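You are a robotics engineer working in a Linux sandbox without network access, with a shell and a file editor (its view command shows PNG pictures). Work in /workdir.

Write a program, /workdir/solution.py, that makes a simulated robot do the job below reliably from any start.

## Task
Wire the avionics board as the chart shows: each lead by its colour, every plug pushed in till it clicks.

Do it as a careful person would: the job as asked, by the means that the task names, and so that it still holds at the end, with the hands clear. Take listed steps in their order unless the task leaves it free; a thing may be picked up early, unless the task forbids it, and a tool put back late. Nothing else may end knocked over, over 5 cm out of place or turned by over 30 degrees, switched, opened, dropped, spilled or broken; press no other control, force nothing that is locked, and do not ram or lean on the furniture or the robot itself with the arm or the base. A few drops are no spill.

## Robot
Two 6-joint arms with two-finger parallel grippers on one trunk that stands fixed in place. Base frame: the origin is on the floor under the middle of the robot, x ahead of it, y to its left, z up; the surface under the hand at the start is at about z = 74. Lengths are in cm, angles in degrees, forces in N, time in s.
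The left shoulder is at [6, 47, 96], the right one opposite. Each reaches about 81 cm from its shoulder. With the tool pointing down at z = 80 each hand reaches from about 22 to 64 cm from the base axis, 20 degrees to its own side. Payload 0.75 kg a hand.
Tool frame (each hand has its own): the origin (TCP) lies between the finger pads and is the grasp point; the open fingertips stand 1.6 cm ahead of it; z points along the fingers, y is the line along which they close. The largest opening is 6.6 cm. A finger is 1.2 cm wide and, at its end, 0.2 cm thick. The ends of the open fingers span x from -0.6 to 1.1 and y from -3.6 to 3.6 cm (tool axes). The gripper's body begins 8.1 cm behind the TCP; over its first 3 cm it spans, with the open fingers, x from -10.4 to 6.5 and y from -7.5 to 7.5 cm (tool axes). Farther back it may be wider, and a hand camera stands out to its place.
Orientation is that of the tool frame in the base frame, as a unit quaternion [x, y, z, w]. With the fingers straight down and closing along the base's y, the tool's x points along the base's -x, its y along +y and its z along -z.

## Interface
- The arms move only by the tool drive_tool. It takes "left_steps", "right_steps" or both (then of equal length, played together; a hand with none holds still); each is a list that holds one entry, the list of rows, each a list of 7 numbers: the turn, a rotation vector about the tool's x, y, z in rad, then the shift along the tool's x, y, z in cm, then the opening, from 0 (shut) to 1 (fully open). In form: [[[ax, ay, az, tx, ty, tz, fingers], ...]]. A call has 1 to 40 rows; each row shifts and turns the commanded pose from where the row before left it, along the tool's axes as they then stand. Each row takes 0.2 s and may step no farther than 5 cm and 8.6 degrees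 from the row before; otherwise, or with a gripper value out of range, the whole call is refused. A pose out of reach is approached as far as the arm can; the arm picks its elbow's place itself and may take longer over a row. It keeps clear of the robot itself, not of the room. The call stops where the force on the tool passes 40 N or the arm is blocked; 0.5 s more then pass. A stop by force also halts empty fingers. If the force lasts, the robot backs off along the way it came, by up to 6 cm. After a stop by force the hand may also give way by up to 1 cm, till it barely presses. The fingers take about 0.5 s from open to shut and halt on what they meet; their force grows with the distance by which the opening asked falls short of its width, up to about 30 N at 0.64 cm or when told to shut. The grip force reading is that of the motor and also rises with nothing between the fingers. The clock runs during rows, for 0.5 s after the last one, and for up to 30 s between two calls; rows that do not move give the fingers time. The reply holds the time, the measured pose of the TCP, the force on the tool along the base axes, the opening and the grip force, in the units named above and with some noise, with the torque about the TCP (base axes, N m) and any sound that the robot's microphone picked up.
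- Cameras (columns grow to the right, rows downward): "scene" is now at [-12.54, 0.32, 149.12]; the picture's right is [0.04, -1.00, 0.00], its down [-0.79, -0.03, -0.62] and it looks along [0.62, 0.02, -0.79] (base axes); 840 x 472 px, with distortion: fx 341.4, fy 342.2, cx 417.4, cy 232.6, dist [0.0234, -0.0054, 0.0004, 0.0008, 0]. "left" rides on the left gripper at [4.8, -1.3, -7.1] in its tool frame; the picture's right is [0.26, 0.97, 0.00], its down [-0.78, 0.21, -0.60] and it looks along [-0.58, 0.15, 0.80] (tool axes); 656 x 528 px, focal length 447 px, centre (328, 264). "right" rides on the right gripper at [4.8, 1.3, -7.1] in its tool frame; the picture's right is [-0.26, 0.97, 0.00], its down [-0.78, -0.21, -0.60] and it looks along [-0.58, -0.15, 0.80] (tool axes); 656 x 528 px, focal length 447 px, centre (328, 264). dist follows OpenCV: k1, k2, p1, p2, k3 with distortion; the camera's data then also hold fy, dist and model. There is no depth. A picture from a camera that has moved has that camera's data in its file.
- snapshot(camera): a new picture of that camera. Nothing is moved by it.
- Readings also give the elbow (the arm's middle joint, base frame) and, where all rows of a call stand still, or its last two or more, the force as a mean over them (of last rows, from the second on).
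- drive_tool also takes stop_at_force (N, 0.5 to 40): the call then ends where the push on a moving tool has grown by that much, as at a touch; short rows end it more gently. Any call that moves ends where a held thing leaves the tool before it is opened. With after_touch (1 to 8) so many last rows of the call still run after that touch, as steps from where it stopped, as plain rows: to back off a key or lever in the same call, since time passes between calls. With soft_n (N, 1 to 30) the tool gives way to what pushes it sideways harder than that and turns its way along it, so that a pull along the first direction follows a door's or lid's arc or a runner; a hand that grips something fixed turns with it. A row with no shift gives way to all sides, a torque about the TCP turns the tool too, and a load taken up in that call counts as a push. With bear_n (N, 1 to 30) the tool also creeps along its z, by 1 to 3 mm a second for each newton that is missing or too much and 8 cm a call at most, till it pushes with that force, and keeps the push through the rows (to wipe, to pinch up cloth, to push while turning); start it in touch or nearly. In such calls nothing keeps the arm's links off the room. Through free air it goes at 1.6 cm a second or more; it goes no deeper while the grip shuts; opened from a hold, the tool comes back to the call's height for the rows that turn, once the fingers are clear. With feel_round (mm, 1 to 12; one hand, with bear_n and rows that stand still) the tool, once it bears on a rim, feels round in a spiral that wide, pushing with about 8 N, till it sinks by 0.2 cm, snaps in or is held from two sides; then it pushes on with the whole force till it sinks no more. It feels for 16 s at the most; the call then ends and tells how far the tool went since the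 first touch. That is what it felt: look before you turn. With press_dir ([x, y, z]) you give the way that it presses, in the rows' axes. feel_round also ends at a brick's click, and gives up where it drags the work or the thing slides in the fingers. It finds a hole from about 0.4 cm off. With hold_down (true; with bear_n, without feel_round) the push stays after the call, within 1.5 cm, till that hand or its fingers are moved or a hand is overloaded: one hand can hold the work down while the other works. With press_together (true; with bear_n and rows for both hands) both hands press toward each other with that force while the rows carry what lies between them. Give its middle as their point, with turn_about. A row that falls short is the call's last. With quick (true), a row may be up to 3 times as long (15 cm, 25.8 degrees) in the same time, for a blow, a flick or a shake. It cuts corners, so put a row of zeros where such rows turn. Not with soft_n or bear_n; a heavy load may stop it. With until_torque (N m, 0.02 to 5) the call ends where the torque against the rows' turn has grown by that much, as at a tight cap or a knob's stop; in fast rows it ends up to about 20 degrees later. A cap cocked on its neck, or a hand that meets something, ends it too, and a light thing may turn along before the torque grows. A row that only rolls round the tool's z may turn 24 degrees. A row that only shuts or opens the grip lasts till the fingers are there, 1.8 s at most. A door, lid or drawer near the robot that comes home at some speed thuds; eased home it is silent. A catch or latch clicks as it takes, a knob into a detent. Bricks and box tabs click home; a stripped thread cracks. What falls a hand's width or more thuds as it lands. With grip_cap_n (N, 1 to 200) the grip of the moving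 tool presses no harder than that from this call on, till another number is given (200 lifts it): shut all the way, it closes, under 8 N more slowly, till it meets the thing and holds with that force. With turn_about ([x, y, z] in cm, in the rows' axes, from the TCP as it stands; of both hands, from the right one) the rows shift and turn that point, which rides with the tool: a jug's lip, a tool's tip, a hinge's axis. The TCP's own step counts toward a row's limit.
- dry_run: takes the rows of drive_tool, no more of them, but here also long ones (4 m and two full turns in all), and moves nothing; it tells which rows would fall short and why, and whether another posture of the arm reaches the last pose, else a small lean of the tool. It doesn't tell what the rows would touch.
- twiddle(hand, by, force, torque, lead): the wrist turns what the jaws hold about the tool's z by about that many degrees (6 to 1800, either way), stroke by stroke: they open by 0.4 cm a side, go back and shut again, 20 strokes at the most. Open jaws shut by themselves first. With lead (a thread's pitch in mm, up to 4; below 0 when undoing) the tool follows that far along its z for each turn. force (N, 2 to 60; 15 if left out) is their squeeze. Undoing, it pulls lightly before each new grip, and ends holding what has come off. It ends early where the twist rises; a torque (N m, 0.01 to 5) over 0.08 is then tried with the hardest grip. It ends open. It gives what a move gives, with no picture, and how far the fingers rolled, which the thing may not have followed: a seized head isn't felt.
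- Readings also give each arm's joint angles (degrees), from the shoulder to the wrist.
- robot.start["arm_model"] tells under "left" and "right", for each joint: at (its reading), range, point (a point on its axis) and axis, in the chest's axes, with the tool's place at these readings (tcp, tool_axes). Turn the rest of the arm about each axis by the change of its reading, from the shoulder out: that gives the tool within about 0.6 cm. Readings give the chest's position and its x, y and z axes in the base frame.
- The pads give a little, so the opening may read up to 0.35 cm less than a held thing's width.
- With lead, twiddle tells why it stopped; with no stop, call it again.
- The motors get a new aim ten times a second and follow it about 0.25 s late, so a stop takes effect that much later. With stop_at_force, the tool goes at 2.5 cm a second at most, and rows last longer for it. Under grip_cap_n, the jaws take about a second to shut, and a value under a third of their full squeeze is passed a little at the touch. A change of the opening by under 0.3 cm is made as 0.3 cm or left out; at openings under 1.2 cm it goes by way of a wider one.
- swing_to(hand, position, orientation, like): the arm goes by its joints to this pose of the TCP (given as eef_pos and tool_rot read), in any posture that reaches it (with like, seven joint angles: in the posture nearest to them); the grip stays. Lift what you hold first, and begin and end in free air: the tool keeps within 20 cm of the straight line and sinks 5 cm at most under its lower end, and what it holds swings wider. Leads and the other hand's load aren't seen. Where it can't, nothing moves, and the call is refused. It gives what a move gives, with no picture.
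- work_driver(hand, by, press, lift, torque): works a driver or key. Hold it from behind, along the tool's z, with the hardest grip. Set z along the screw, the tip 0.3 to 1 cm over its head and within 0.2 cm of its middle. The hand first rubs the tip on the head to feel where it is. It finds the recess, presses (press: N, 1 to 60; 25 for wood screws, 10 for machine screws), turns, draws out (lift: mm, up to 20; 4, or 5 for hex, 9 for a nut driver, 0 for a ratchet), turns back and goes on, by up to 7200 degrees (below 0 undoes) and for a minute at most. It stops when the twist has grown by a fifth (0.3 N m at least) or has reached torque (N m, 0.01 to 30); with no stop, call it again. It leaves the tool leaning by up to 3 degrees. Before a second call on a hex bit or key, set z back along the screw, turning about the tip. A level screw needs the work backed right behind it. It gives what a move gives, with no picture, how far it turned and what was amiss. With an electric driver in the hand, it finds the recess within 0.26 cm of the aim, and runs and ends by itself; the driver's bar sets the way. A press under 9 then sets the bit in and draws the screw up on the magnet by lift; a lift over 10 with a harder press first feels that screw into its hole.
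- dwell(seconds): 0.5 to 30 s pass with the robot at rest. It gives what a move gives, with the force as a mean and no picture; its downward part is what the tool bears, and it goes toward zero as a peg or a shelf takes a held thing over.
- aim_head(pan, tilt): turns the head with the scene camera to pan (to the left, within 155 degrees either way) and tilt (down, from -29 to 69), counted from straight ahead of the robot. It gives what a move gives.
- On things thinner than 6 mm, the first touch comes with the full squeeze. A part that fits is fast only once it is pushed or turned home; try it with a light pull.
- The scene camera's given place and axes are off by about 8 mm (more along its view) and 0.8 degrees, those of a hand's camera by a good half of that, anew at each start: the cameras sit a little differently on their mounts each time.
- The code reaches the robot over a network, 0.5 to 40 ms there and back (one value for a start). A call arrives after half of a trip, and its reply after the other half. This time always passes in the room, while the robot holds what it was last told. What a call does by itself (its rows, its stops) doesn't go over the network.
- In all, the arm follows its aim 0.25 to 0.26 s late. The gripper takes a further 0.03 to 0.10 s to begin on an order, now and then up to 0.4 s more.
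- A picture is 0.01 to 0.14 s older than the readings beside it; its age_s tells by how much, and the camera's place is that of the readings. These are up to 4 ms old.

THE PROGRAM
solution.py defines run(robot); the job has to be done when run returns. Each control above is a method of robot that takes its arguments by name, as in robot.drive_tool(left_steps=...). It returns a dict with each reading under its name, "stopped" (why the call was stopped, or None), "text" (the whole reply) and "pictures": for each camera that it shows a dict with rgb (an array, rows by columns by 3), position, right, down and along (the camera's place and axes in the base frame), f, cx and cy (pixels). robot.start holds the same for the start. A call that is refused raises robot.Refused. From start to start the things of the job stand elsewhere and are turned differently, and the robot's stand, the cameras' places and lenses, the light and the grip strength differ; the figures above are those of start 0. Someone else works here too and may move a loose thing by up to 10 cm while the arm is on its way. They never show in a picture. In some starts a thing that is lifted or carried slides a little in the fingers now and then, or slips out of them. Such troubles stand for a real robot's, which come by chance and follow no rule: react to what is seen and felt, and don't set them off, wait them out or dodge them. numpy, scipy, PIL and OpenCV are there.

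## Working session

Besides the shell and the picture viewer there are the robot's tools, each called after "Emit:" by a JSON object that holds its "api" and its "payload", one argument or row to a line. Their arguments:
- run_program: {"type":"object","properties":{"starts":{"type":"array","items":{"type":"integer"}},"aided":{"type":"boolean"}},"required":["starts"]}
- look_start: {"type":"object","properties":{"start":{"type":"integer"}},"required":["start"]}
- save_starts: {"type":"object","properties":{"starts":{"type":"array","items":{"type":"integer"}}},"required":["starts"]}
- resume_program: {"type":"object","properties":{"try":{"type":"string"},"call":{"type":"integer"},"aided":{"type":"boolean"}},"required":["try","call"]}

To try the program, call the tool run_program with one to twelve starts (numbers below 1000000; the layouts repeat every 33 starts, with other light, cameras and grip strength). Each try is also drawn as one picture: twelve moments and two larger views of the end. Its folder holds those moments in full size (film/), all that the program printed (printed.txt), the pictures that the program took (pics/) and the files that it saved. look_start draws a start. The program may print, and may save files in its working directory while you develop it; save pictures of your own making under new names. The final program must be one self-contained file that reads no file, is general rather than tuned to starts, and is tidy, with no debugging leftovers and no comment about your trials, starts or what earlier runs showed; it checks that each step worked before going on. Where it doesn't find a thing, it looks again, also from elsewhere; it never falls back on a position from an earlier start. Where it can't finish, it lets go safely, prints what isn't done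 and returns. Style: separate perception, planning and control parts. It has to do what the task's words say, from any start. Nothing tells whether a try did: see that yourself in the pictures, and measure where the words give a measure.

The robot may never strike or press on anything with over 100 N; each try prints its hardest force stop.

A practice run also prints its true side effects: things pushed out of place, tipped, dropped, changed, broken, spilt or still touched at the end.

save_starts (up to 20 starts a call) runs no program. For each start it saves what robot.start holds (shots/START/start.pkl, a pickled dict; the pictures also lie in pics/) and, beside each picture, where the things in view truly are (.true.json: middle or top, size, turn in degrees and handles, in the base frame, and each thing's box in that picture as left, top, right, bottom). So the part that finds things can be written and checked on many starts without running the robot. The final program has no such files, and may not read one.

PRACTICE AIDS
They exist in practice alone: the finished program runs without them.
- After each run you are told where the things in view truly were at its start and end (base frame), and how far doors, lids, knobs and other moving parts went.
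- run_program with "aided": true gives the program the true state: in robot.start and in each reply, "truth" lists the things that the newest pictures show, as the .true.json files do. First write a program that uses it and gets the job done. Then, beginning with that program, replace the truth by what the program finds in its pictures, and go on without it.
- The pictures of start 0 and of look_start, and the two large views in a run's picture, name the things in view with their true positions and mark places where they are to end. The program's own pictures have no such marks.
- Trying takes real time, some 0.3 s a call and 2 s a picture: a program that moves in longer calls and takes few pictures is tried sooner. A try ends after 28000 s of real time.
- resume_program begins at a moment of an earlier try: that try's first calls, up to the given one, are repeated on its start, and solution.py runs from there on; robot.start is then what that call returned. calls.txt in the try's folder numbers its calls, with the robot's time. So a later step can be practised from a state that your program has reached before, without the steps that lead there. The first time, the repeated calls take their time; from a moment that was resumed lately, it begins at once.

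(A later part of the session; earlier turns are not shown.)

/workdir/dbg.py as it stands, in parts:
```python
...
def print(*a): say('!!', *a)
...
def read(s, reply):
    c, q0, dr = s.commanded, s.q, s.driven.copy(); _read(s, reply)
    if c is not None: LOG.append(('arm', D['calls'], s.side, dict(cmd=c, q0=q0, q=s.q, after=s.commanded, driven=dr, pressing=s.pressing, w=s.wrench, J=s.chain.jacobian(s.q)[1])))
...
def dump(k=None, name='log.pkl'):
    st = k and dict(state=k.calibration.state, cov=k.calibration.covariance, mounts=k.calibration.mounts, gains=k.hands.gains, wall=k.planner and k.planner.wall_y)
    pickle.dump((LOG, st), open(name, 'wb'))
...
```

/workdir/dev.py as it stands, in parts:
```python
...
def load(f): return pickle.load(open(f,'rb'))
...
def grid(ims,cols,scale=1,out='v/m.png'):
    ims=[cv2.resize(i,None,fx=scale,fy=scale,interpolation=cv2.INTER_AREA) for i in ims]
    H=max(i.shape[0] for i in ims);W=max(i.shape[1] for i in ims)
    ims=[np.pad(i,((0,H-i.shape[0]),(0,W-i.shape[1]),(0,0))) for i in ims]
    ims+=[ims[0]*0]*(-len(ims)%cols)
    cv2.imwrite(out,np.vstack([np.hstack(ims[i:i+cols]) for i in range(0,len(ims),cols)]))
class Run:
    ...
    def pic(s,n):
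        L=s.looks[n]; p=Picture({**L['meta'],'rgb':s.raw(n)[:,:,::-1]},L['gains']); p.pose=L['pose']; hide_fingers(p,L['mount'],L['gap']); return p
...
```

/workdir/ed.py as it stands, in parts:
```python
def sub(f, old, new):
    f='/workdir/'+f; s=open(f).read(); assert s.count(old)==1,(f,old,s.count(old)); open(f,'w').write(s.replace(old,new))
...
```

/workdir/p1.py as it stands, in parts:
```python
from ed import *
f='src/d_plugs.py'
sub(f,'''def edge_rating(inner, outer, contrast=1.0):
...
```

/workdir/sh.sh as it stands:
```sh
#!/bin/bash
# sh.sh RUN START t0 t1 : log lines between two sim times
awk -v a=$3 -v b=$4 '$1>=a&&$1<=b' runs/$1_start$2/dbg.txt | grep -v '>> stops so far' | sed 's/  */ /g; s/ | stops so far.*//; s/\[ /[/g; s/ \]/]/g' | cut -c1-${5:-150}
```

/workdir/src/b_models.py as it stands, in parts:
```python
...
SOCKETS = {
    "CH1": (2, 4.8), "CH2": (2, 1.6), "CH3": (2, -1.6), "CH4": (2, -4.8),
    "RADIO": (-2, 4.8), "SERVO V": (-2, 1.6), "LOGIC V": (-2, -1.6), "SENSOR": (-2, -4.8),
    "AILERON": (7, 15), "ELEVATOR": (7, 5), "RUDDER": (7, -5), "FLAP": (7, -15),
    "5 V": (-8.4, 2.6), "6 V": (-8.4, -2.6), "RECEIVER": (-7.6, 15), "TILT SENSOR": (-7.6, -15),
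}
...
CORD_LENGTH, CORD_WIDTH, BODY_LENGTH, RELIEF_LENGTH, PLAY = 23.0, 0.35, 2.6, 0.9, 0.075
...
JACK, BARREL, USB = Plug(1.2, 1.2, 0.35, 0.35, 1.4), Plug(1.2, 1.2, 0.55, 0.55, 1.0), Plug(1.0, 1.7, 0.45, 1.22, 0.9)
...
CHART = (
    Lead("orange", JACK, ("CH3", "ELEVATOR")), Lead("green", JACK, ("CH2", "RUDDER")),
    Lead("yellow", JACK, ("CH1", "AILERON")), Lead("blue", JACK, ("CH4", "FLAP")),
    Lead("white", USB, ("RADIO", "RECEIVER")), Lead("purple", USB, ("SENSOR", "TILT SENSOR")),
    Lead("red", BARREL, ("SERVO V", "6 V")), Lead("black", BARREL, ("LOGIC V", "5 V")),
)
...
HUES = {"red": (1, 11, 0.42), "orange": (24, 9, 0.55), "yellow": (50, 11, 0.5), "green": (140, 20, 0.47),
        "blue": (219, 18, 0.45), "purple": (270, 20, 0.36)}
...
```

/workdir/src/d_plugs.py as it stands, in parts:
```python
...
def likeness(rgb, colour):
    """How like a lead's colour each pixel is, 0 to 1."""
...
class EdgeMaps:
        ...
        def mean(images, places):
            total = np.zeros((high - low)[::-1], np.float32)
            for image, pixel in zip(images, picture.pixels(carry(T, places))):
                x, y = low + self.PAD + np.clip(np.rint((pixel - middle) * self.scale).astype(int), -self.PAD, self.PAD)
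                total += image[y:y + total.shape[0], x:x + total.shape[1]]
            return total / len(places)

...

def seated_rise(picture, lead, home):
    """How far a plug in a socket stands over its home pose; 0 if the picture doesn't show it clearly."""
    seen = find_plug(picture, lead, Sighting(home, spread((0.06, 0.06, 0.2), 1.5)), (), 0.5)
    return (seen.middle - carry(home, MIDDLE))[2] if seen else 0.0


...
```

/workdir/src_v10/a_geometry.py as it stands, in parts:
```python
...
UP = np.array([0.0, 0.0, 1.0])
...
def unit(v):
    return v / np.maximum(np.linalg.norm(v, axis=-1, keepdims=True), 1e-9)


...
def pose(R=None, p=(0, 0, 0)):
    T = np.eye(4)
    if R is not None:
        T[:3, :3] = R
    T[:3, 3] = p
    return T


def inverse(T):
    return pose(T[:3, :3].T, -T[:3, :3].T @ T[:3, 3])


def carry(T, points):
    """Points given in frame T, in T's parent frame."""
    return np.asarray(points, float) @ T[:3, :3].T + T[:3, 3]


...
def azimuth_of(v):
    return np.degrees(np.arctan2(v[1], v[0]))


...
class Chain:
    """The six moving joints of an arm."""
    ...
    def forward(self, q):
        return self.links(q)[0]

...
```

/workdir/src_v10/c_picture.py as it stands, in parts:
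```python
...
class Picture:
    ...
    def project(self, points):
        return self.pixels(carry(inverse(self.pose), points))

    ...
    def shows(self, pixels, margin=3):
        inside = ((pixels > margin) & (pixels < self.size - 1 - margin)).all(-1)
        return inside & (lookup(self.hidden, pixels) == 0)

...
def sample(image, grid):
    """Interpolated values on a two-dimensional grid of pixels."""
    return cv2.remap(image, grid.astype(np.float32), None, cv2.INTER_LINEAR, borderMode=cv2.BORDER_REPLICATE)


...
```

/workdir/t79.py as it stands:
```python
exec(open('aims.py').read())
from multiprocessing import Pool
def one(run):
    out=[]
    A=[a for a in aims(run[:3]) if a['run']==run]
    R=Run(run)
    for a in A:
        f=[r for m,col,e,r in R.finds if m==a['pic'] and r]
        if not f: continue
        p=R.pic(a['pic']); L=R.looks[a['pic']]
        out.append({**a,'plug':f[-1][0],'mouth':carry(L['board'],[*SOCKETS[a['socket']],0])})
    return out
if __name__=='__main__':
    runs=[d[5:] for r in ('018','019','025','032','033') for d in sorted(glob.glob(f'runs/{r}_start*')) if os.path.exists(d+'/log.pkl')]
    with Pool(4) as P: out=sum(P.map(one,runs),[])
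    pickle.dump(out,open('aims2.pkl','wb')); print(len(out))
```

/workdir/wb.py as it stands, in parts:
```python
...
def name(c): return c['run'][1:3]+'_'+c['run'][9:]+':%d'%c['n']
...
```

```bash
cd /workdir && ./sh.sh 038 172 150 262 130 | grep -v "settled" | head -90
```

```text
 150 c115 closed right 1.04 grip [0.23 0. 1.] slant 50 az 96 
 150 c116 pic 42 mark 0.93 at [39.85 0.11 92.04] moved [0.05 -0.31 0.04] tilt 4 err [-0.35 0.03 0.29] 4
 150 c116 hold right True [0.4 -0.01 0.72] slant 48 gap 1.04
 150 c116 PLAN orange
 150 c116 plan 4.2 right ELEVATOR {'right': 'plug', 'left': 'plug'}
 150 c116 PLUG_IN orange right ELEVATOR
 157 c119 pic 43 mark 0.94 at [50.16 -4.04 81.02] moved [-0.03 -0. -0.01] tilt 1 err [-0.14 -0.04 0.37] 0
 157 c119 hold right True [0.43 -0. 0.7] slant 49 gap 1.03
 157 c119 pic 43 right sockets 1 shift [-0. 0.03 0.01]
 159 c121 press [-0. -0. -6.] tip [-0. 0.03 -0.34] F [-3. -3. 8.] gap 1.03
 160 c122 press [-0. -0. -11.] tip [-0.02 0.03 -0.73] F [-2. -2. 11.] gap 1.03
 161 c123 press [0. 0. -12.] tip [-0.01 0.06 -0.89] F [-4. -5. 17.] gap 1.03
 162 c124 press [-2. -2. -15.] tip [0. 0.04 -1.12] F [-2. -3. 18.] gap 1.03
 163 c125 >> heard: snap
 163 c125 press [-2. -2. -20.] tip [0.04 0.07 -1.15] F [-3. -5. 24.] gap 1.04
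 165 c126 press [-3. -4. -20.] tip [0.04 0.07 -1.17] F [-2. -1. 24.] gap 1.04
 166 c127 press [-3. -4. -22.] tip [0.02 0.05 -1.71] F [3. 3. 23.] gap 1.06
 168 c130 pic 44 mark 0.89 at [50.12 -4.06 79.03] moved [-0. 0.02 0.3] tilt 0 err [-0.18 -0.06 0.38] 1
 168 c130 RISE pic 44 orange 0.301 true [50.3, -4.0, 78.4]
 168 c130 !! orange lead: the plug stands 0.30 cm proud of ELEVATOR
 168 c130 PULL_OUT orange right ELEVATOR plug
 171 c134 closed right 1.04 grip [0.4 -0.01 0.65] slant 49 az -1 
 172 c135 press [0. 0. 5.] tip [0.02 0. -0.98] F [4. 5. -3.] gap 1.04
 174 c136 press [0. 0. 10.] tip [0.03 -0. -0.93] F [6. 8. -6.] gap 1.04
 175 c137 >> heard: pop
 175 c137 press [0. 0. 15.] tip [0.27 0.11 0.2] F [2. 2. -4.] gap 1.04
 178 c141 pic 45 mark 0.95 at [50.66 -3.87 85.99] moved [-0. 0. -0.01] tilt 0 err [-0.14 -0.07 0.34] 1
 178 c141 hold right True [0.4 0. 0.66] slant 52 gap 1.04
 178 c141 PLAN orange
 178 c141 plan 3.8 right ELEVATOR {'right': 'plug', 'left': 'plug'}
 178 c141 PLUG_IN orange right ELEVATOR
 181 c144 pic 46 mark 0.98 at [50.13 -4.12 81.18] moved [0. 0. 0.] tilt 0 err [-0.17 -0.02 0.33] 1
 181 c144 hold right True [0.4 0. 0.67] slant 52 gap 1.04
 181 c144 pic 46 right sockets 1 shift [-0.08 -0.04 -0.1]
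 181 c144 BRUSH_OVER orange right ELEVATOR
 194 c158 press [-0. -0. -6.] tip [-0.15 0.19 -0.18] F [-1. -1. 5.] gap 1.04
 195 c159 press [-0. -0. -11.] tip [-0.04 0.18 -0.27] F [1. -2. 10.] gap 1.04
 196 c160 press [0. 0. -12.] tip [0.04 0.16 -0.32] F [-0. -2. 11.] gap 1.04
 198 c161 press [0. 0. -15.] tip [0.2 0.16 -0.55] F [4. 2. 12.] gap 1.04
 199 c162 press [0. 0. -20.] tip [0.12 -0.18 -1.46] F [4. 3. 12.] gap 1.03
 200 c163 press [1. 1. -20.] tip [0.18 -0.16 -1.54] F [-4. -5. 21.] gap 1.03
 201 c164 press [-1. -2. -22.] tip [0.24 -0.1 -1.62] F [-2. -1. 27.] gap 1.03
 202 c165 press [-1. -2. -22.] tip [0.21 -0.21 -1.63] F [-5. -8. 25.] gap 1.03
 202 c165 !! orange lead: the plug doesn't go into ELEVATOR
 204 c167 press [0. 0. 5.] tip [0.37 -0. -0.65] F [3. 5. -4.] gap 1.03
 206 c168 press [0. 0. 10.] tip [0.61 0.19 0.95] F [1. 3. -3.] gap 1.03
 208 c172 pic 47 NO orange expected [50.15 -3.98 81.13]
 208 c172 hold right False [0.4 0. 0.67] slant 52 gap 1.03
 208 c172 pic 47 right sockets 1 shift [-0.09 0.07 0.17]
 210 c174 pic 48 NO orange expected [50.19 -3.04 81.94]
 210 c174 hold right False [0.4 0. 0.67] slant 52 gap 1.03
 212 c176 pic 49 NO orange expected [50.51 -5.16 81.65]
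 212 c176 hold right False [0.4 0. 0.67] slant 52 gap 1.03
 214 c178 pic 50 mark 0.72 at [49.85 -4.06 85.25] moved [-0.07 -0.01 0.35] tilt 60 err [0.13 -0.06 0.23] 61
 214 c178 hold right True [0.14 -0.01 0.59] slant 112 gap 1.03
 214 c178 !! orange lead: the plug has shifted in the fingers
 214 c178 RECOVER orange
 214 c178 PLAN orange
 214 c178 plan 31.3 right ELEVATOR {'right': 'plug', 'left': 'plug'}
 214 c178 RELEASE_END orange right
 224 c182 PLAN orange
 224 c182 plan 4.6 right ELEVATOR {'right': 'plug', 'left': 'plug'}
 224 c182 PASS_LOOSE_PLUG orange left
 226 c184 pic 51 mark 0.97 at [39.36 -0.2 91.83] moved [0.12 -0.24 -0.16] tilt 2 err [-0.33 -0.11 0.08] 3
 228 c186 pic 52 mark 0.97 at [39.42 0.15 91.98] moved [0.18 0.11 -0.01] tilt 2 err [-0.27 0.15 0.23] 3
 228 c186 TAKE_HANGING orange right plug
 230 c189 pic 53 mark 0.95 at [39.47 0.25 91.94] moved [0.04 0.1 -0.04] tilt 3 err [-0.22 0.24 0.19] 3
 231 c191 pic 54 mark 0.98 at [39.49 0.22 92.04] moved [0.02 -0.03 0.1] tilt 3 err [-0.2 0.21 0.29] 3
 234 c194 closed right 1.03 grip [0.28 0.01 1.11] slant 50 az 95 
 234 c195 pic 55 mark 0.95 at [39.6 0.04 92.08] moved [0.02 -0.2 0.03] tilt 3 err [-0.2 0.04 0.33] 3
 234 c195 hold right True [0.39 0. 0.94] slant 50 gap 1.03
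 234 c195 PLAN orange
 234 c195 plan 3.9 right ELEVATOR {'right': 'plug', 'left': 'plug'}
 234 c195 PLUG_IN orange right ELEVATOR
 243 c199 pic 56 mark 0.92 at [50.25 -3.96 80.95] moved [-0.01 0. -0.02] tilt 0 err [0.05 -0.06 0.3] 1
 243 c199 hold right True [0.41 0. 0.95] slant 51 gap 1.03
 243 c199 pic 56 right sockets 1 shift [0.01 0.02 0.04]
 243 c199 BRUSH_OVER orange right ELEVATOR
 258 c215 press [-0. -0. -6.] tip [-0. 0.02 -0.17] F [-4. -5. 8.] gap 1.04
 259 c216 press [-0. -0. -11.] tip [0.15 -0. -0.25] F [-0. -2. 12.] gap 1.04
 260 c217 press [0. 0. -12.] tip [0.35 0.02 -0.39] F [-1. -2. 14.] gap 1.04
 261 c218 press [0. 0. -15.] tip [0.6 -0. -0.57] F [3. -0. 14.] gap 1.04
 262 c219 press [0. 0. -20.] tip [0.38 -0.63 -2.08] F [6. 4. 13.] gap 1.1
 262 c219 !! orange lead: the plug doesn't go into ELEVATOR
```

```bash
cd /workdir && cat t29.py; python t29.py 038 5 172:43,44,45,46,47,48,49,67,68,69
```

```text
from dev import *
ims=[]
for a in sys.argv[3:]:
    st,ns=a.split(':'); r=Run('%s_start%s'%(sys.argv[1],st)+'/'*0) if 0 else None
    r=Run.__new__(Run); Run.__init__(r,'%s_start%s'%(sys.argv[1],st))
    for n in ns.split(','):
        im=r.show(int(n)); cv2.putText(im,'s'+st,(90,25),0,.9,(0,0,255),2); ims.append(im)
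cols=int(sys.argv[2]); grid(ims,cols,min(1,1500/cols/656))
```

View /workdir/v/m.png

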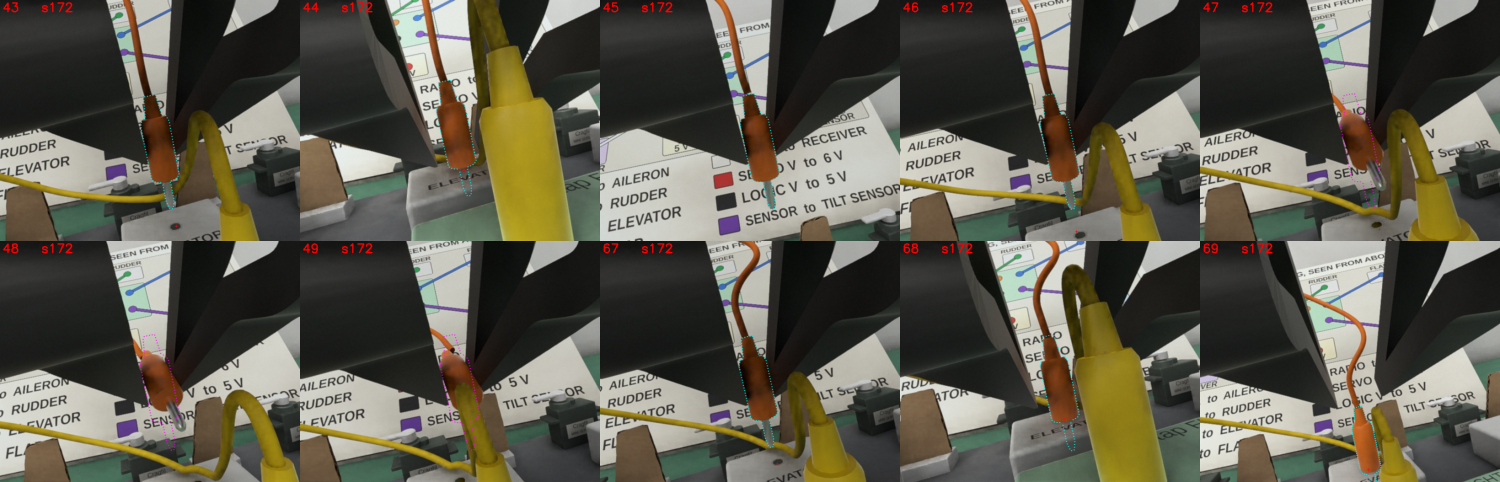

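```bash
cd /workdir && cat > t82.py <<'E'
from dev import *
import re
def tips(name,c0,c1,pic,socket):
    R=Run(name); L=R.looks[pic]; side=L['side']; plug=[r for m,col,e,r in R.finds if m==pic and r][-1][0]
    d=load('shots/%d/start.pkl'%(int(name.split('start')[1])%33)); ch=Chain(d['arm_model'][side],pose(None,[0,0,96]))
    mouth=carry(L['board'],[*SOCKETS[socket],0]); tip=carry(plug,JACK.tip); F0=ch.forward(L['q']); local=carry(inverse(L['tool']),tip)
    for e in R.log:
        if e[0]=='arm' and e[2]==side and c0<=e[1]<=c1:
            T=L['tool']@inverse(F0)@ch.forward(e[3]['q']); print(e[1],carry(T,local)-mouth,e[3]['w'][:3].round())
tips(sys.argv[1],int(sys.argv[2]),int(sys.argv[3]),int(sys.argv[4]),sys.argv[5])
E
python t82.py 038_start172 143 159 46 ELEVATOR; echo; python t82.py 038_start172 199 216 56 ELEVATOR;  ./sh.sh 038 176 178 215 120 | grep "press\|pic\|!!\|hold" | head -24; echo; ./sh.sh 038 176 272 312 120 | grep "press\|pic\|!!\|hold\|BRU" | head -24
```

```text
143 [-0.05 -0.02  1.09] [-2. -2.  1.]
145 [-0.06 -0.11  6.55] [ 1.  1. -2.]
146 [0.02 0.21 7.09] [ 4.  6. -2.]
147 [-2.57  0.72  7.14] [ 5.  5. -2.]
148 [-2.37  0.38  7.21] [-2. -4.  1.]
149 [-2.23  0.69  0.68] [-2. -2.  2.]
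150 [-2.38  0.48  0.28] [ 0.  1. -0.]
151 [-1.85  0.87 -0.12] [-10.  -9.   6.]
152 [-1.59  0.94 -0.14] [-10.  -8.   4.]
153 [ 2.34 -0.56 -0.02] [-2. -5.  2.]
154 [0.89 0.88 0.04] [ 3.  5. -3.]
155 [0.34 0.4  0.02] [ 3.  6. -4.]
156 [0.32 0.02 0.12] [ 2.  2. -4.]
157 [-0.04  0.03  0.11] [ 3.  6. -4.]
158 [-0.22  0.15 -0.3 ] [-1. -1.  5.]
159 [-0.11  0.13 -0.39] [ 1. -2. 10.]

200 [-0.09 -0.1   6.61] [ 1. -0.  0.]
201 [0.1  0.2  7.17] [3. 6. 1.]
202 [-2.44  0.71  7.12] [ 4.  5. -1.]
203 [-2.02  0.45  1.02] [-1. -1.  4.]
204 [-2.38  0.54  0.08] [ 0. -1.  2.]
205 [-1.89  0.97 -0.22] [-10. -10.   5.]
206 [-1.49  1.04 -0.11] [-10.  -7.   3.]
207 [ 2.38 -0.43  0.26] [-3. -4.  2.]
208 [0.98 0.87 0.14] [-1. -1.  1.]
209 [0.59 0.45 0.15] [4. 7. 0.]
210 [0.49 0.2  0.26] [5. 6. 1.]
211 [ 0.13 -0.11  0.43] [4. 5. 0.]
212 [ 0.03 -0.04  0.51] [-2. -4.  0.]
213 [0.14 0.12 0.55] [-1. -1.  1.]
214 [0.02 0.07 0.42] [1. 1. 1.]
215 [ 0.01  0.04 -0.13] [-4. -5.  8.]
216 [ 0.16  0.01 -0.22] [-0. -2. 12.]
 181 c147 pic 49 mark 0.95 at [55.4 0.53 80.95] moved [-0.02 0.01 -0.01] tilt 1 err [0. -0.28 -0.] 1
 181 c147 hold left True [-0.21 -0.01 1.41] slant 48 gap 1.05
 181 c147 pic 49 left sockets 1 shift [-0.02 -0.03 0.01]
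 185 c152 press [-0. -0. -6.] tip [0.05 -0.06 -0.33] F [-0. 0. 4.] gap 1.05
 186 c153 press [-0. -0. -11.] tip [-0.02 -0.01 -0.86] F [-4. 3. 10.] gap 1.05
 187 c154 press [0. 0. -12.] tip [0.05 -0.09 -0.95] F [-1. 2. 13.] gap 1.05
 188 c155 press [0. 0. -15.] tip [0.1 -0.13 -0.99] F [-4. 4. 18.] gap 1.05
 190 c156 press [-2. 2. -20.] tip [0. -0. -1.56] F [1. 1. 18.] gap 1.05
 191 c157 press [-2. 2. -20.] tip [0.04 -0.07 -1.75] F [-0. 1. 19.] gap 1.05
 191 c157 !! orange lead: the plug slides in the fingers
 193 c159 press [0. 0. 5.] tip [0.04 -0.06 -1.77] F [4. -4. -7.] gap 1.05
 194 c160 press [0. 0. 10.] tip [0.01 -0.04 -1.69] F [3. -2. -11.] gap 1.05
 195 c161 press [0. 0. 15.] tip [0.11 -0.16 -1.21] F [3. -1. -9.] gap 1.05
 197 c162 press [0. 0. 18.] tip [0.21 -0.27 -1.22] F [7. -4. -10.] gap 1.05
 198 c163 press [0. 0. 18.] tip [0.88 -1.11 2.6] F [2. -2. -3.] gap 1.05
 201 c167 pic 50 mark 0.94 at [55.49 0.53 81.87] moved [0.04 -0.05 0.56] tilt 3 err [0.08 -0.36 0.02] 7
 201 c167 hold left True [-0.68 0.01 1.1] slant 51 gap 1.05
 201 c167 pic 50 left sockets 1 shift [-0.02 0.03 -0.01]
 201 c167 !! orange lead: the plug has shifted in the fingers
 207 c171 pic 51 mark 0.86 at [50.26 -5.74 78.59] moved [0.03 0.1 0.06] tilt 1 err [-0.03 -0.14 0.04] 1
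 211 c176 press [0. 0. 5.] tip [0.01 0.11 -1.31] F [8. 5. -6.] gap 1.05
 212 c177 press [0. 0. 10.] tip [0.02 0.1 -1.31] F [11. 7. -7.] gap 1.05
 213 c178 press [0. 0. 15.] tip [0.03 0.12 -1.22] F [8. 5. -9.] gap 1.05
 215 c179 press [0. 0. 18.] tip [0.71 0.78 1.85] F [0. -1. -2.] gap 1.05

 272 c235 pic 60 mark 0.95 at [55.79 -0.09 86.54] moved [-0.07 0.09 -0.36] tilt 22 err [0.02 -0.38 0.01] 22
 272 c235 hold left True [0.66 -0.01 1.13] slant 32 gap 1.05
 278 c238 pic 61 mark 0.92 at [55.61 0.8 80.95] moved [-0.03 0.01 0.] tilt 0 err [0.01 -0.3 0.] 0
 278 c238 hold left True [0.69 -0. 1.11] slant 32 gap 1.05
 278 c238 pic 61 left sockets 1 shift [0.04 -0. 0.03]
 278 c238 BRUSH_OVER orange left ELEVATOR
 290 c251 press [-0. -0. -6.] tip [-0.18 0.17 -0.03] F [-6. 5. 8.] gap 1.05
 291 c252 press [-0. -0. -11.] tip [-0.12 0.16 -0.03] F [3. -3. 10.] gap 1.05
 297 c258 press [-0. -0. -6.] tip [0.22 -0.15 -0.1] F [-2. 2. 11.] gap 1.05
 298 c259 press [-0. -0. -11.] tip [0.13 -0.07 -0.84] F [-4. 4. 13.] gap 1.05
 299 c260 press [0. 0. -12.] tip [0.2 -0.11 -0.89] F [-3. 3. 17.] gap 1.05
 300 c261 press [-0. 0. -15.] tip [0.25 -0.14 -1.01] F [1. -0. 19.] gap 1.05
 302 c262 press [-0. 0. -20.] tip [0.15 -0.05 -1.74] F [1. -0. 19.] gap 1.05
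 302 c262 !! orange lead: the plug slides in the fingers
 304 c264 press [0. 0. 5.] tip [0.15 -0.1 -1.73] F [1. -0. -6.] gap 1.05
 305 c265 press [0. 0. 10.] tip [0.15 -0.13 -1.6] F [6. -4. -9.] gap 1.05
 306 c266 press [0. 0. 15.] tip [0.21 -0.12 -1.41] F [-0. 0. -8.] gap 1.05
 307 c267 press [0. 0. 18.] tip [1.13 -0.99 1.68] F [0. -2. -2.] gap 1.05
 310 c271 pic 62 mark 0.92 at [55.3 0.76 80.72] moved [-0.01 0.02 0.46] tilt 9 err [0.07 -0.32 -0.03] 9
 310 c271 hold left True [0.44 0.01 0.72] slant 41 gap 1.05
 310 c271 pic 62 NO mouth
 312 c273 pic 63 NO mouth
```

```bash
cd /workdir && python t29.py 038 6 176:49,58,59,61,62,63,74,75,77,78 44:46,47,49,50 8096:46,47,49,50
```

```text
(no output)
```

View /workdir/v/m.png

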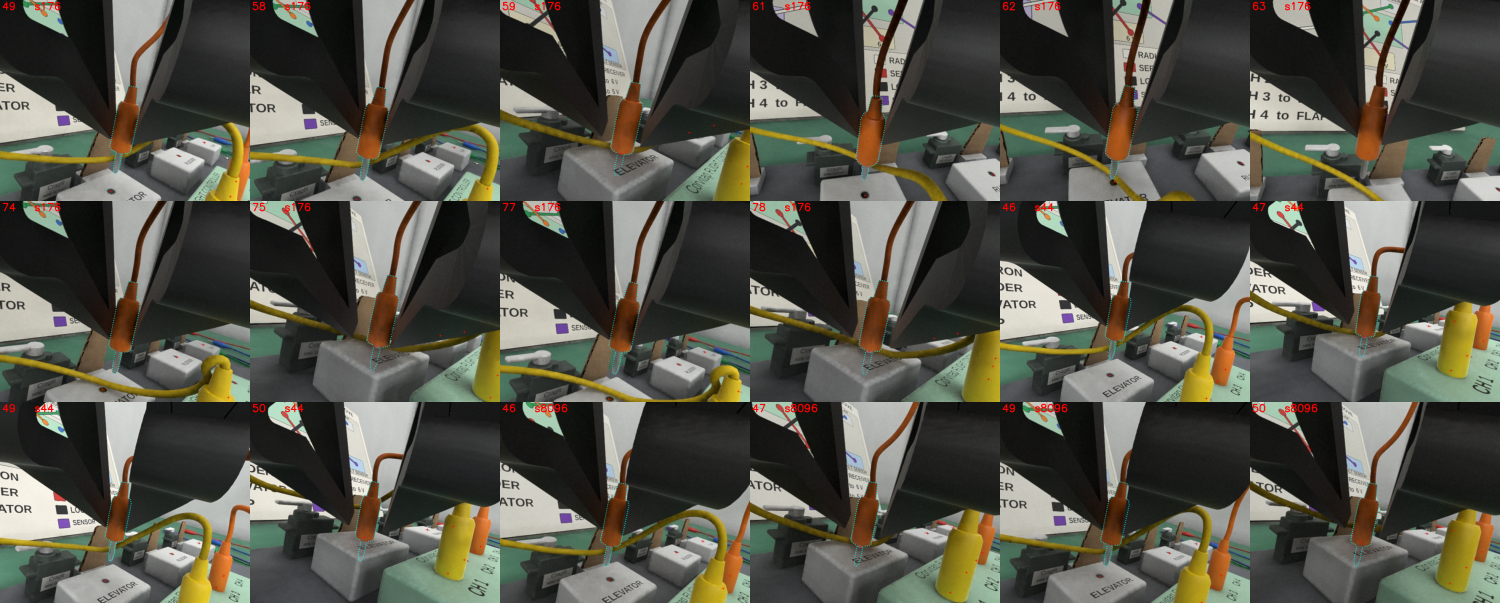

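```bash
cd /workdir && python - <<'E'
from ed import *
sub('src/d_plugs.py',"def seated_rise(",'''def cord_under(picture, plug, T):
    """The azimuth from a held plug to a coloured cord that its shoulder could trap, or None."""
    step, ahead = 0.025, unit((T[:3, 3] - picture.pose[:3, 3]) * [1, 1, 0])
    left, below = np.meshgrid(np.arange(-2.5, 2.5, step), np.arange(-1.0, 2.5, step))
    pixels = picture.project(T[:3, 3] + left[..., None] * np.cross(UP, ahead) - below[..., None] * UP)
    within = abs(left) < plug.width / 2 + 0.1
    rgb, free = sample(picture.rgb, pixels), picture.shows(pixels) & ~(within & (below < 0.28))

    def thicker(mask, width):
        return cv2.morphologyEx(mask, cv2.MORPH_OPEN, cv2.getStructuringElement(cv2.MORPH_ELLIPSE, (int(width / step) | 1,) * 2))

    for colour in HUES:
        mask = np.uint8((likeness(rgb, colour) > 0.5) & free)
        thin = thicker(mask - thicker(mask, 1.5 * CORD_WIDTH), 0.6 * CORD_WIDTH)
        _, labels, boxes, _ = cv2.connectedComponentsWithStats(thin)
        cord = (thin > 0) & (step * np.hypot(boxes[:, 2], boxes[:, 3]) > 1.7)[labels]
        near = cord & within & (0 < below) & (below < plug.pin_length + 0.2)
        if near.sum() * step ** 2 > 0.06:
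            depth = -1 if (near & (abs(left) < 0.08)).sum() * step ** 2 > 0.025 else 1
            crossing = all((mask * (below > -0.3))[abs(left - sign * 0.9) < 0.1].any() for sign in (1, -1))
            return azimuth_of(ahead * depth + np.cross(UP, ahead) * np.sign(left[near].mean()) * (not crossing))
    return None


def seated_rise(''')
E
sed -i "s/for r in ('018','019','025','032','033')/for r in ('038',)/; s/aims2.pkl/aims2b.pkl/" t79.py && python t79.py && cat > t83.py <<'E'
exec(open('aims.py').read())
from multiprocessing import Pool
ALL=load('aims2.pkl')+load('aims2b.pkl'); LEADS={l.colour:l for l in CHART}
def one(run):
    R=Run(run); out=[]
    for a in ALL:
        if a['run']!=run: continue
        p=R.pic(a['pic']); S=a['plug'][:3,3]; side=unit(np.cross(S-p.pose[:3,3],UP))
        r=cord_under(p,LEADS[a['colour']].plug,a['plug'])
        X,Z=np.meshgrid(np.arange(-2.5,2.5,.03),np.arange(1.6,-3,-.03))
        px=p.project(S+X[...,None]*side+Z[...,None]*UP)
        out.append({**a,'crop':sample(p.rgb,px).clip(0,255).astype('u1'),'r':None if r is None else (r-azimuth_of(S-p.pose[:3,3])+180)%360-180})
    return out
if __name__=='__main__':
    with Pool(2) as P: out=sum(P.map(one,sorted({a['run'] for a in ALL})),[])
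    pickle.dump(out,open('aims4.pkl','wb'))
    hit=[a for a in out if a['r'] is not None]; print(len(hit),len(out)); ims=[]
    for a in hit+[a for a in out if a['r'] is None and a['run'][:3]=='038' and a['socket']=='ELEVATOR']:
        im=a['crop'][:,:,::-1].copy()
        cv2.putText(im,f"{a['run'][:3]}_{a['run'][9:]} {a['socket'][:5]} {a['pic']}",(2,12),0,.42,(0,255,255),1)
        cv2.putText(im,'-' if a['r'] is None else '%.0f'%a['r'],(2,28),0,.5,(0,0,255),2); ims.append(im)
    grid(ims,10)
E
python t83.py
```

```text
43
36 909
```

View /workdir/v/m.png

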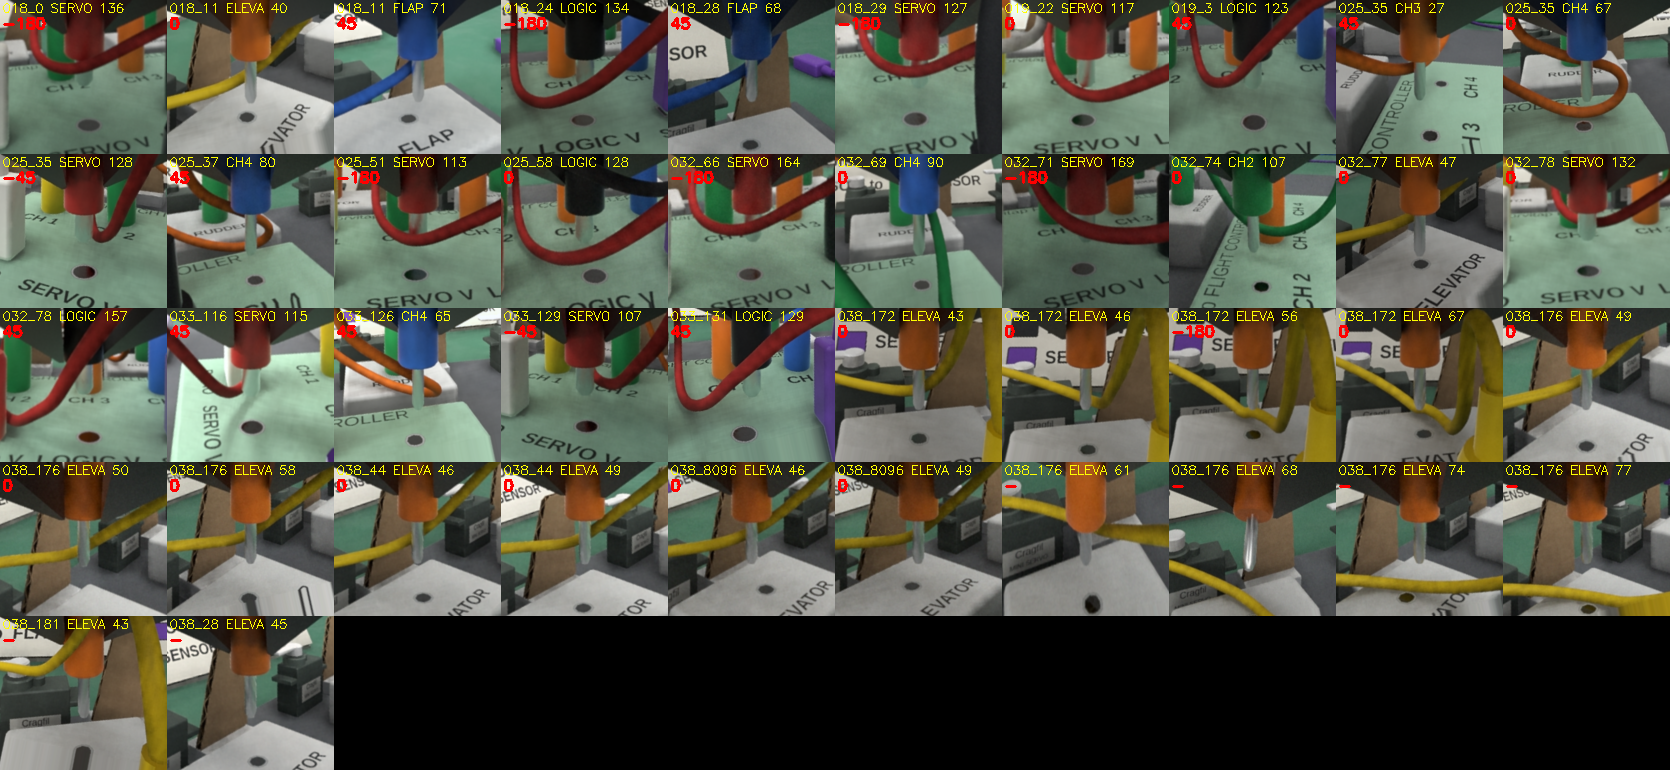

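```bash
cd /workdir && ls && ls src && wc -l src/* && cat build.sh
```

```text
__pycache__
aims.pkl
aims.py
aims2.pkl
aims2b.pkl
aims3.pkl
aims4.pkl
b1.pkl
b2.pkl
bench.py
build.sh
bview.py
cal17.pkl
cases.pkl
dbg.py
dbg.txt
dev.py
drops.py
e1.py
e2.py
e3.py
ed.py
endview.py
ex_am.py
ex_base.py
ex_base2.py
ex_base3.py
exp.py
fake
fake.py
final_v10.py
ft1.py
full.py
fuzz.py
fz1.txt
fz2.txt
k.pkl
keys.py
lab1.py
lastpics.py
log.pkl
mk.py
mkbench.py
mkres.py
mont.py
off.py
p1.py
p2.py
p3.py
pics
pinch.py
r1.py
rep.sh
res_head.py
runs
second.py
sfm.pkl
sfm.py
sh.sh
shots
show.py
solution.py
src
src_v1
src_v10
src_v2
src_v3
src_v4
src_v5
src_v6
src_v7
src_v8
src_v9
start0
t1.py
t10.py
t11.py
t12.py
t13.py
t14.py
t15.py
t16.py
t17.py
t18.py
t19.py
t2.py
t20.py
t21.py
t22.py
t23.py
t24.py
t25.py
t26.py
t27.py
t28.py
t29.py
t3.py
t30.py
t31.py
t32.py
t33.py
t34.py
t35.py
t36.py
t37.py
t38.py
t39.py
t4.py
t40.py
t41.py
t42.py
t43.py
t44.py
t45.py
t46.py
t47.py
t48.py
t49.py
t5.py
t50.py
t51.py
t52.py
t53.py
t54.py
t55.py
t56.py
t57.py
t58.py
t59.py
t6.py
t60.py
t61.py
t62.py
t63.py
t64.py
t65.py
t66.py
t67.py
t68.py
t69.py
t7.py
t70.py
t71.py
t72.py
t73.py
t74.py
t75.py
t76.py
t77.py
t78.py
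t79.py
t8.py
t80.py
t81.py
t82.py
t83.py
t9.py
v
wb.py
0_head.py
a_geometry.py
b_models.py
c_picture.py
d_plugs.py
e_board.py
f_planning.py
g_control.py
h_skills.py
i_job.py
    11 src/0_head.py
   166 src/a_geometry.py
   113 src/b_models.py
   151 src/c_picture.py
   293 src/d_plugs.py
   242 src/e_board.py
   210 src/f_planning.py
   177 src/g_control.py
   741 src/h_skills.py
   255 src/i_job.py
  2359 total
#!/bin/bash
# build.sh [extra files]: concatenates the sources into solution.py
cd /workdir; cat src/[0a-y]_*.py "$@" > solution.py; python -m py_compile solution.py
## context 13 (02:00 UTC): run 036 12/12 ran; 2 pinched cords (8096 ELEVATOR call 162, 10122 RUDDER call 300). trying a fix; final_v10.py is the fallback
```

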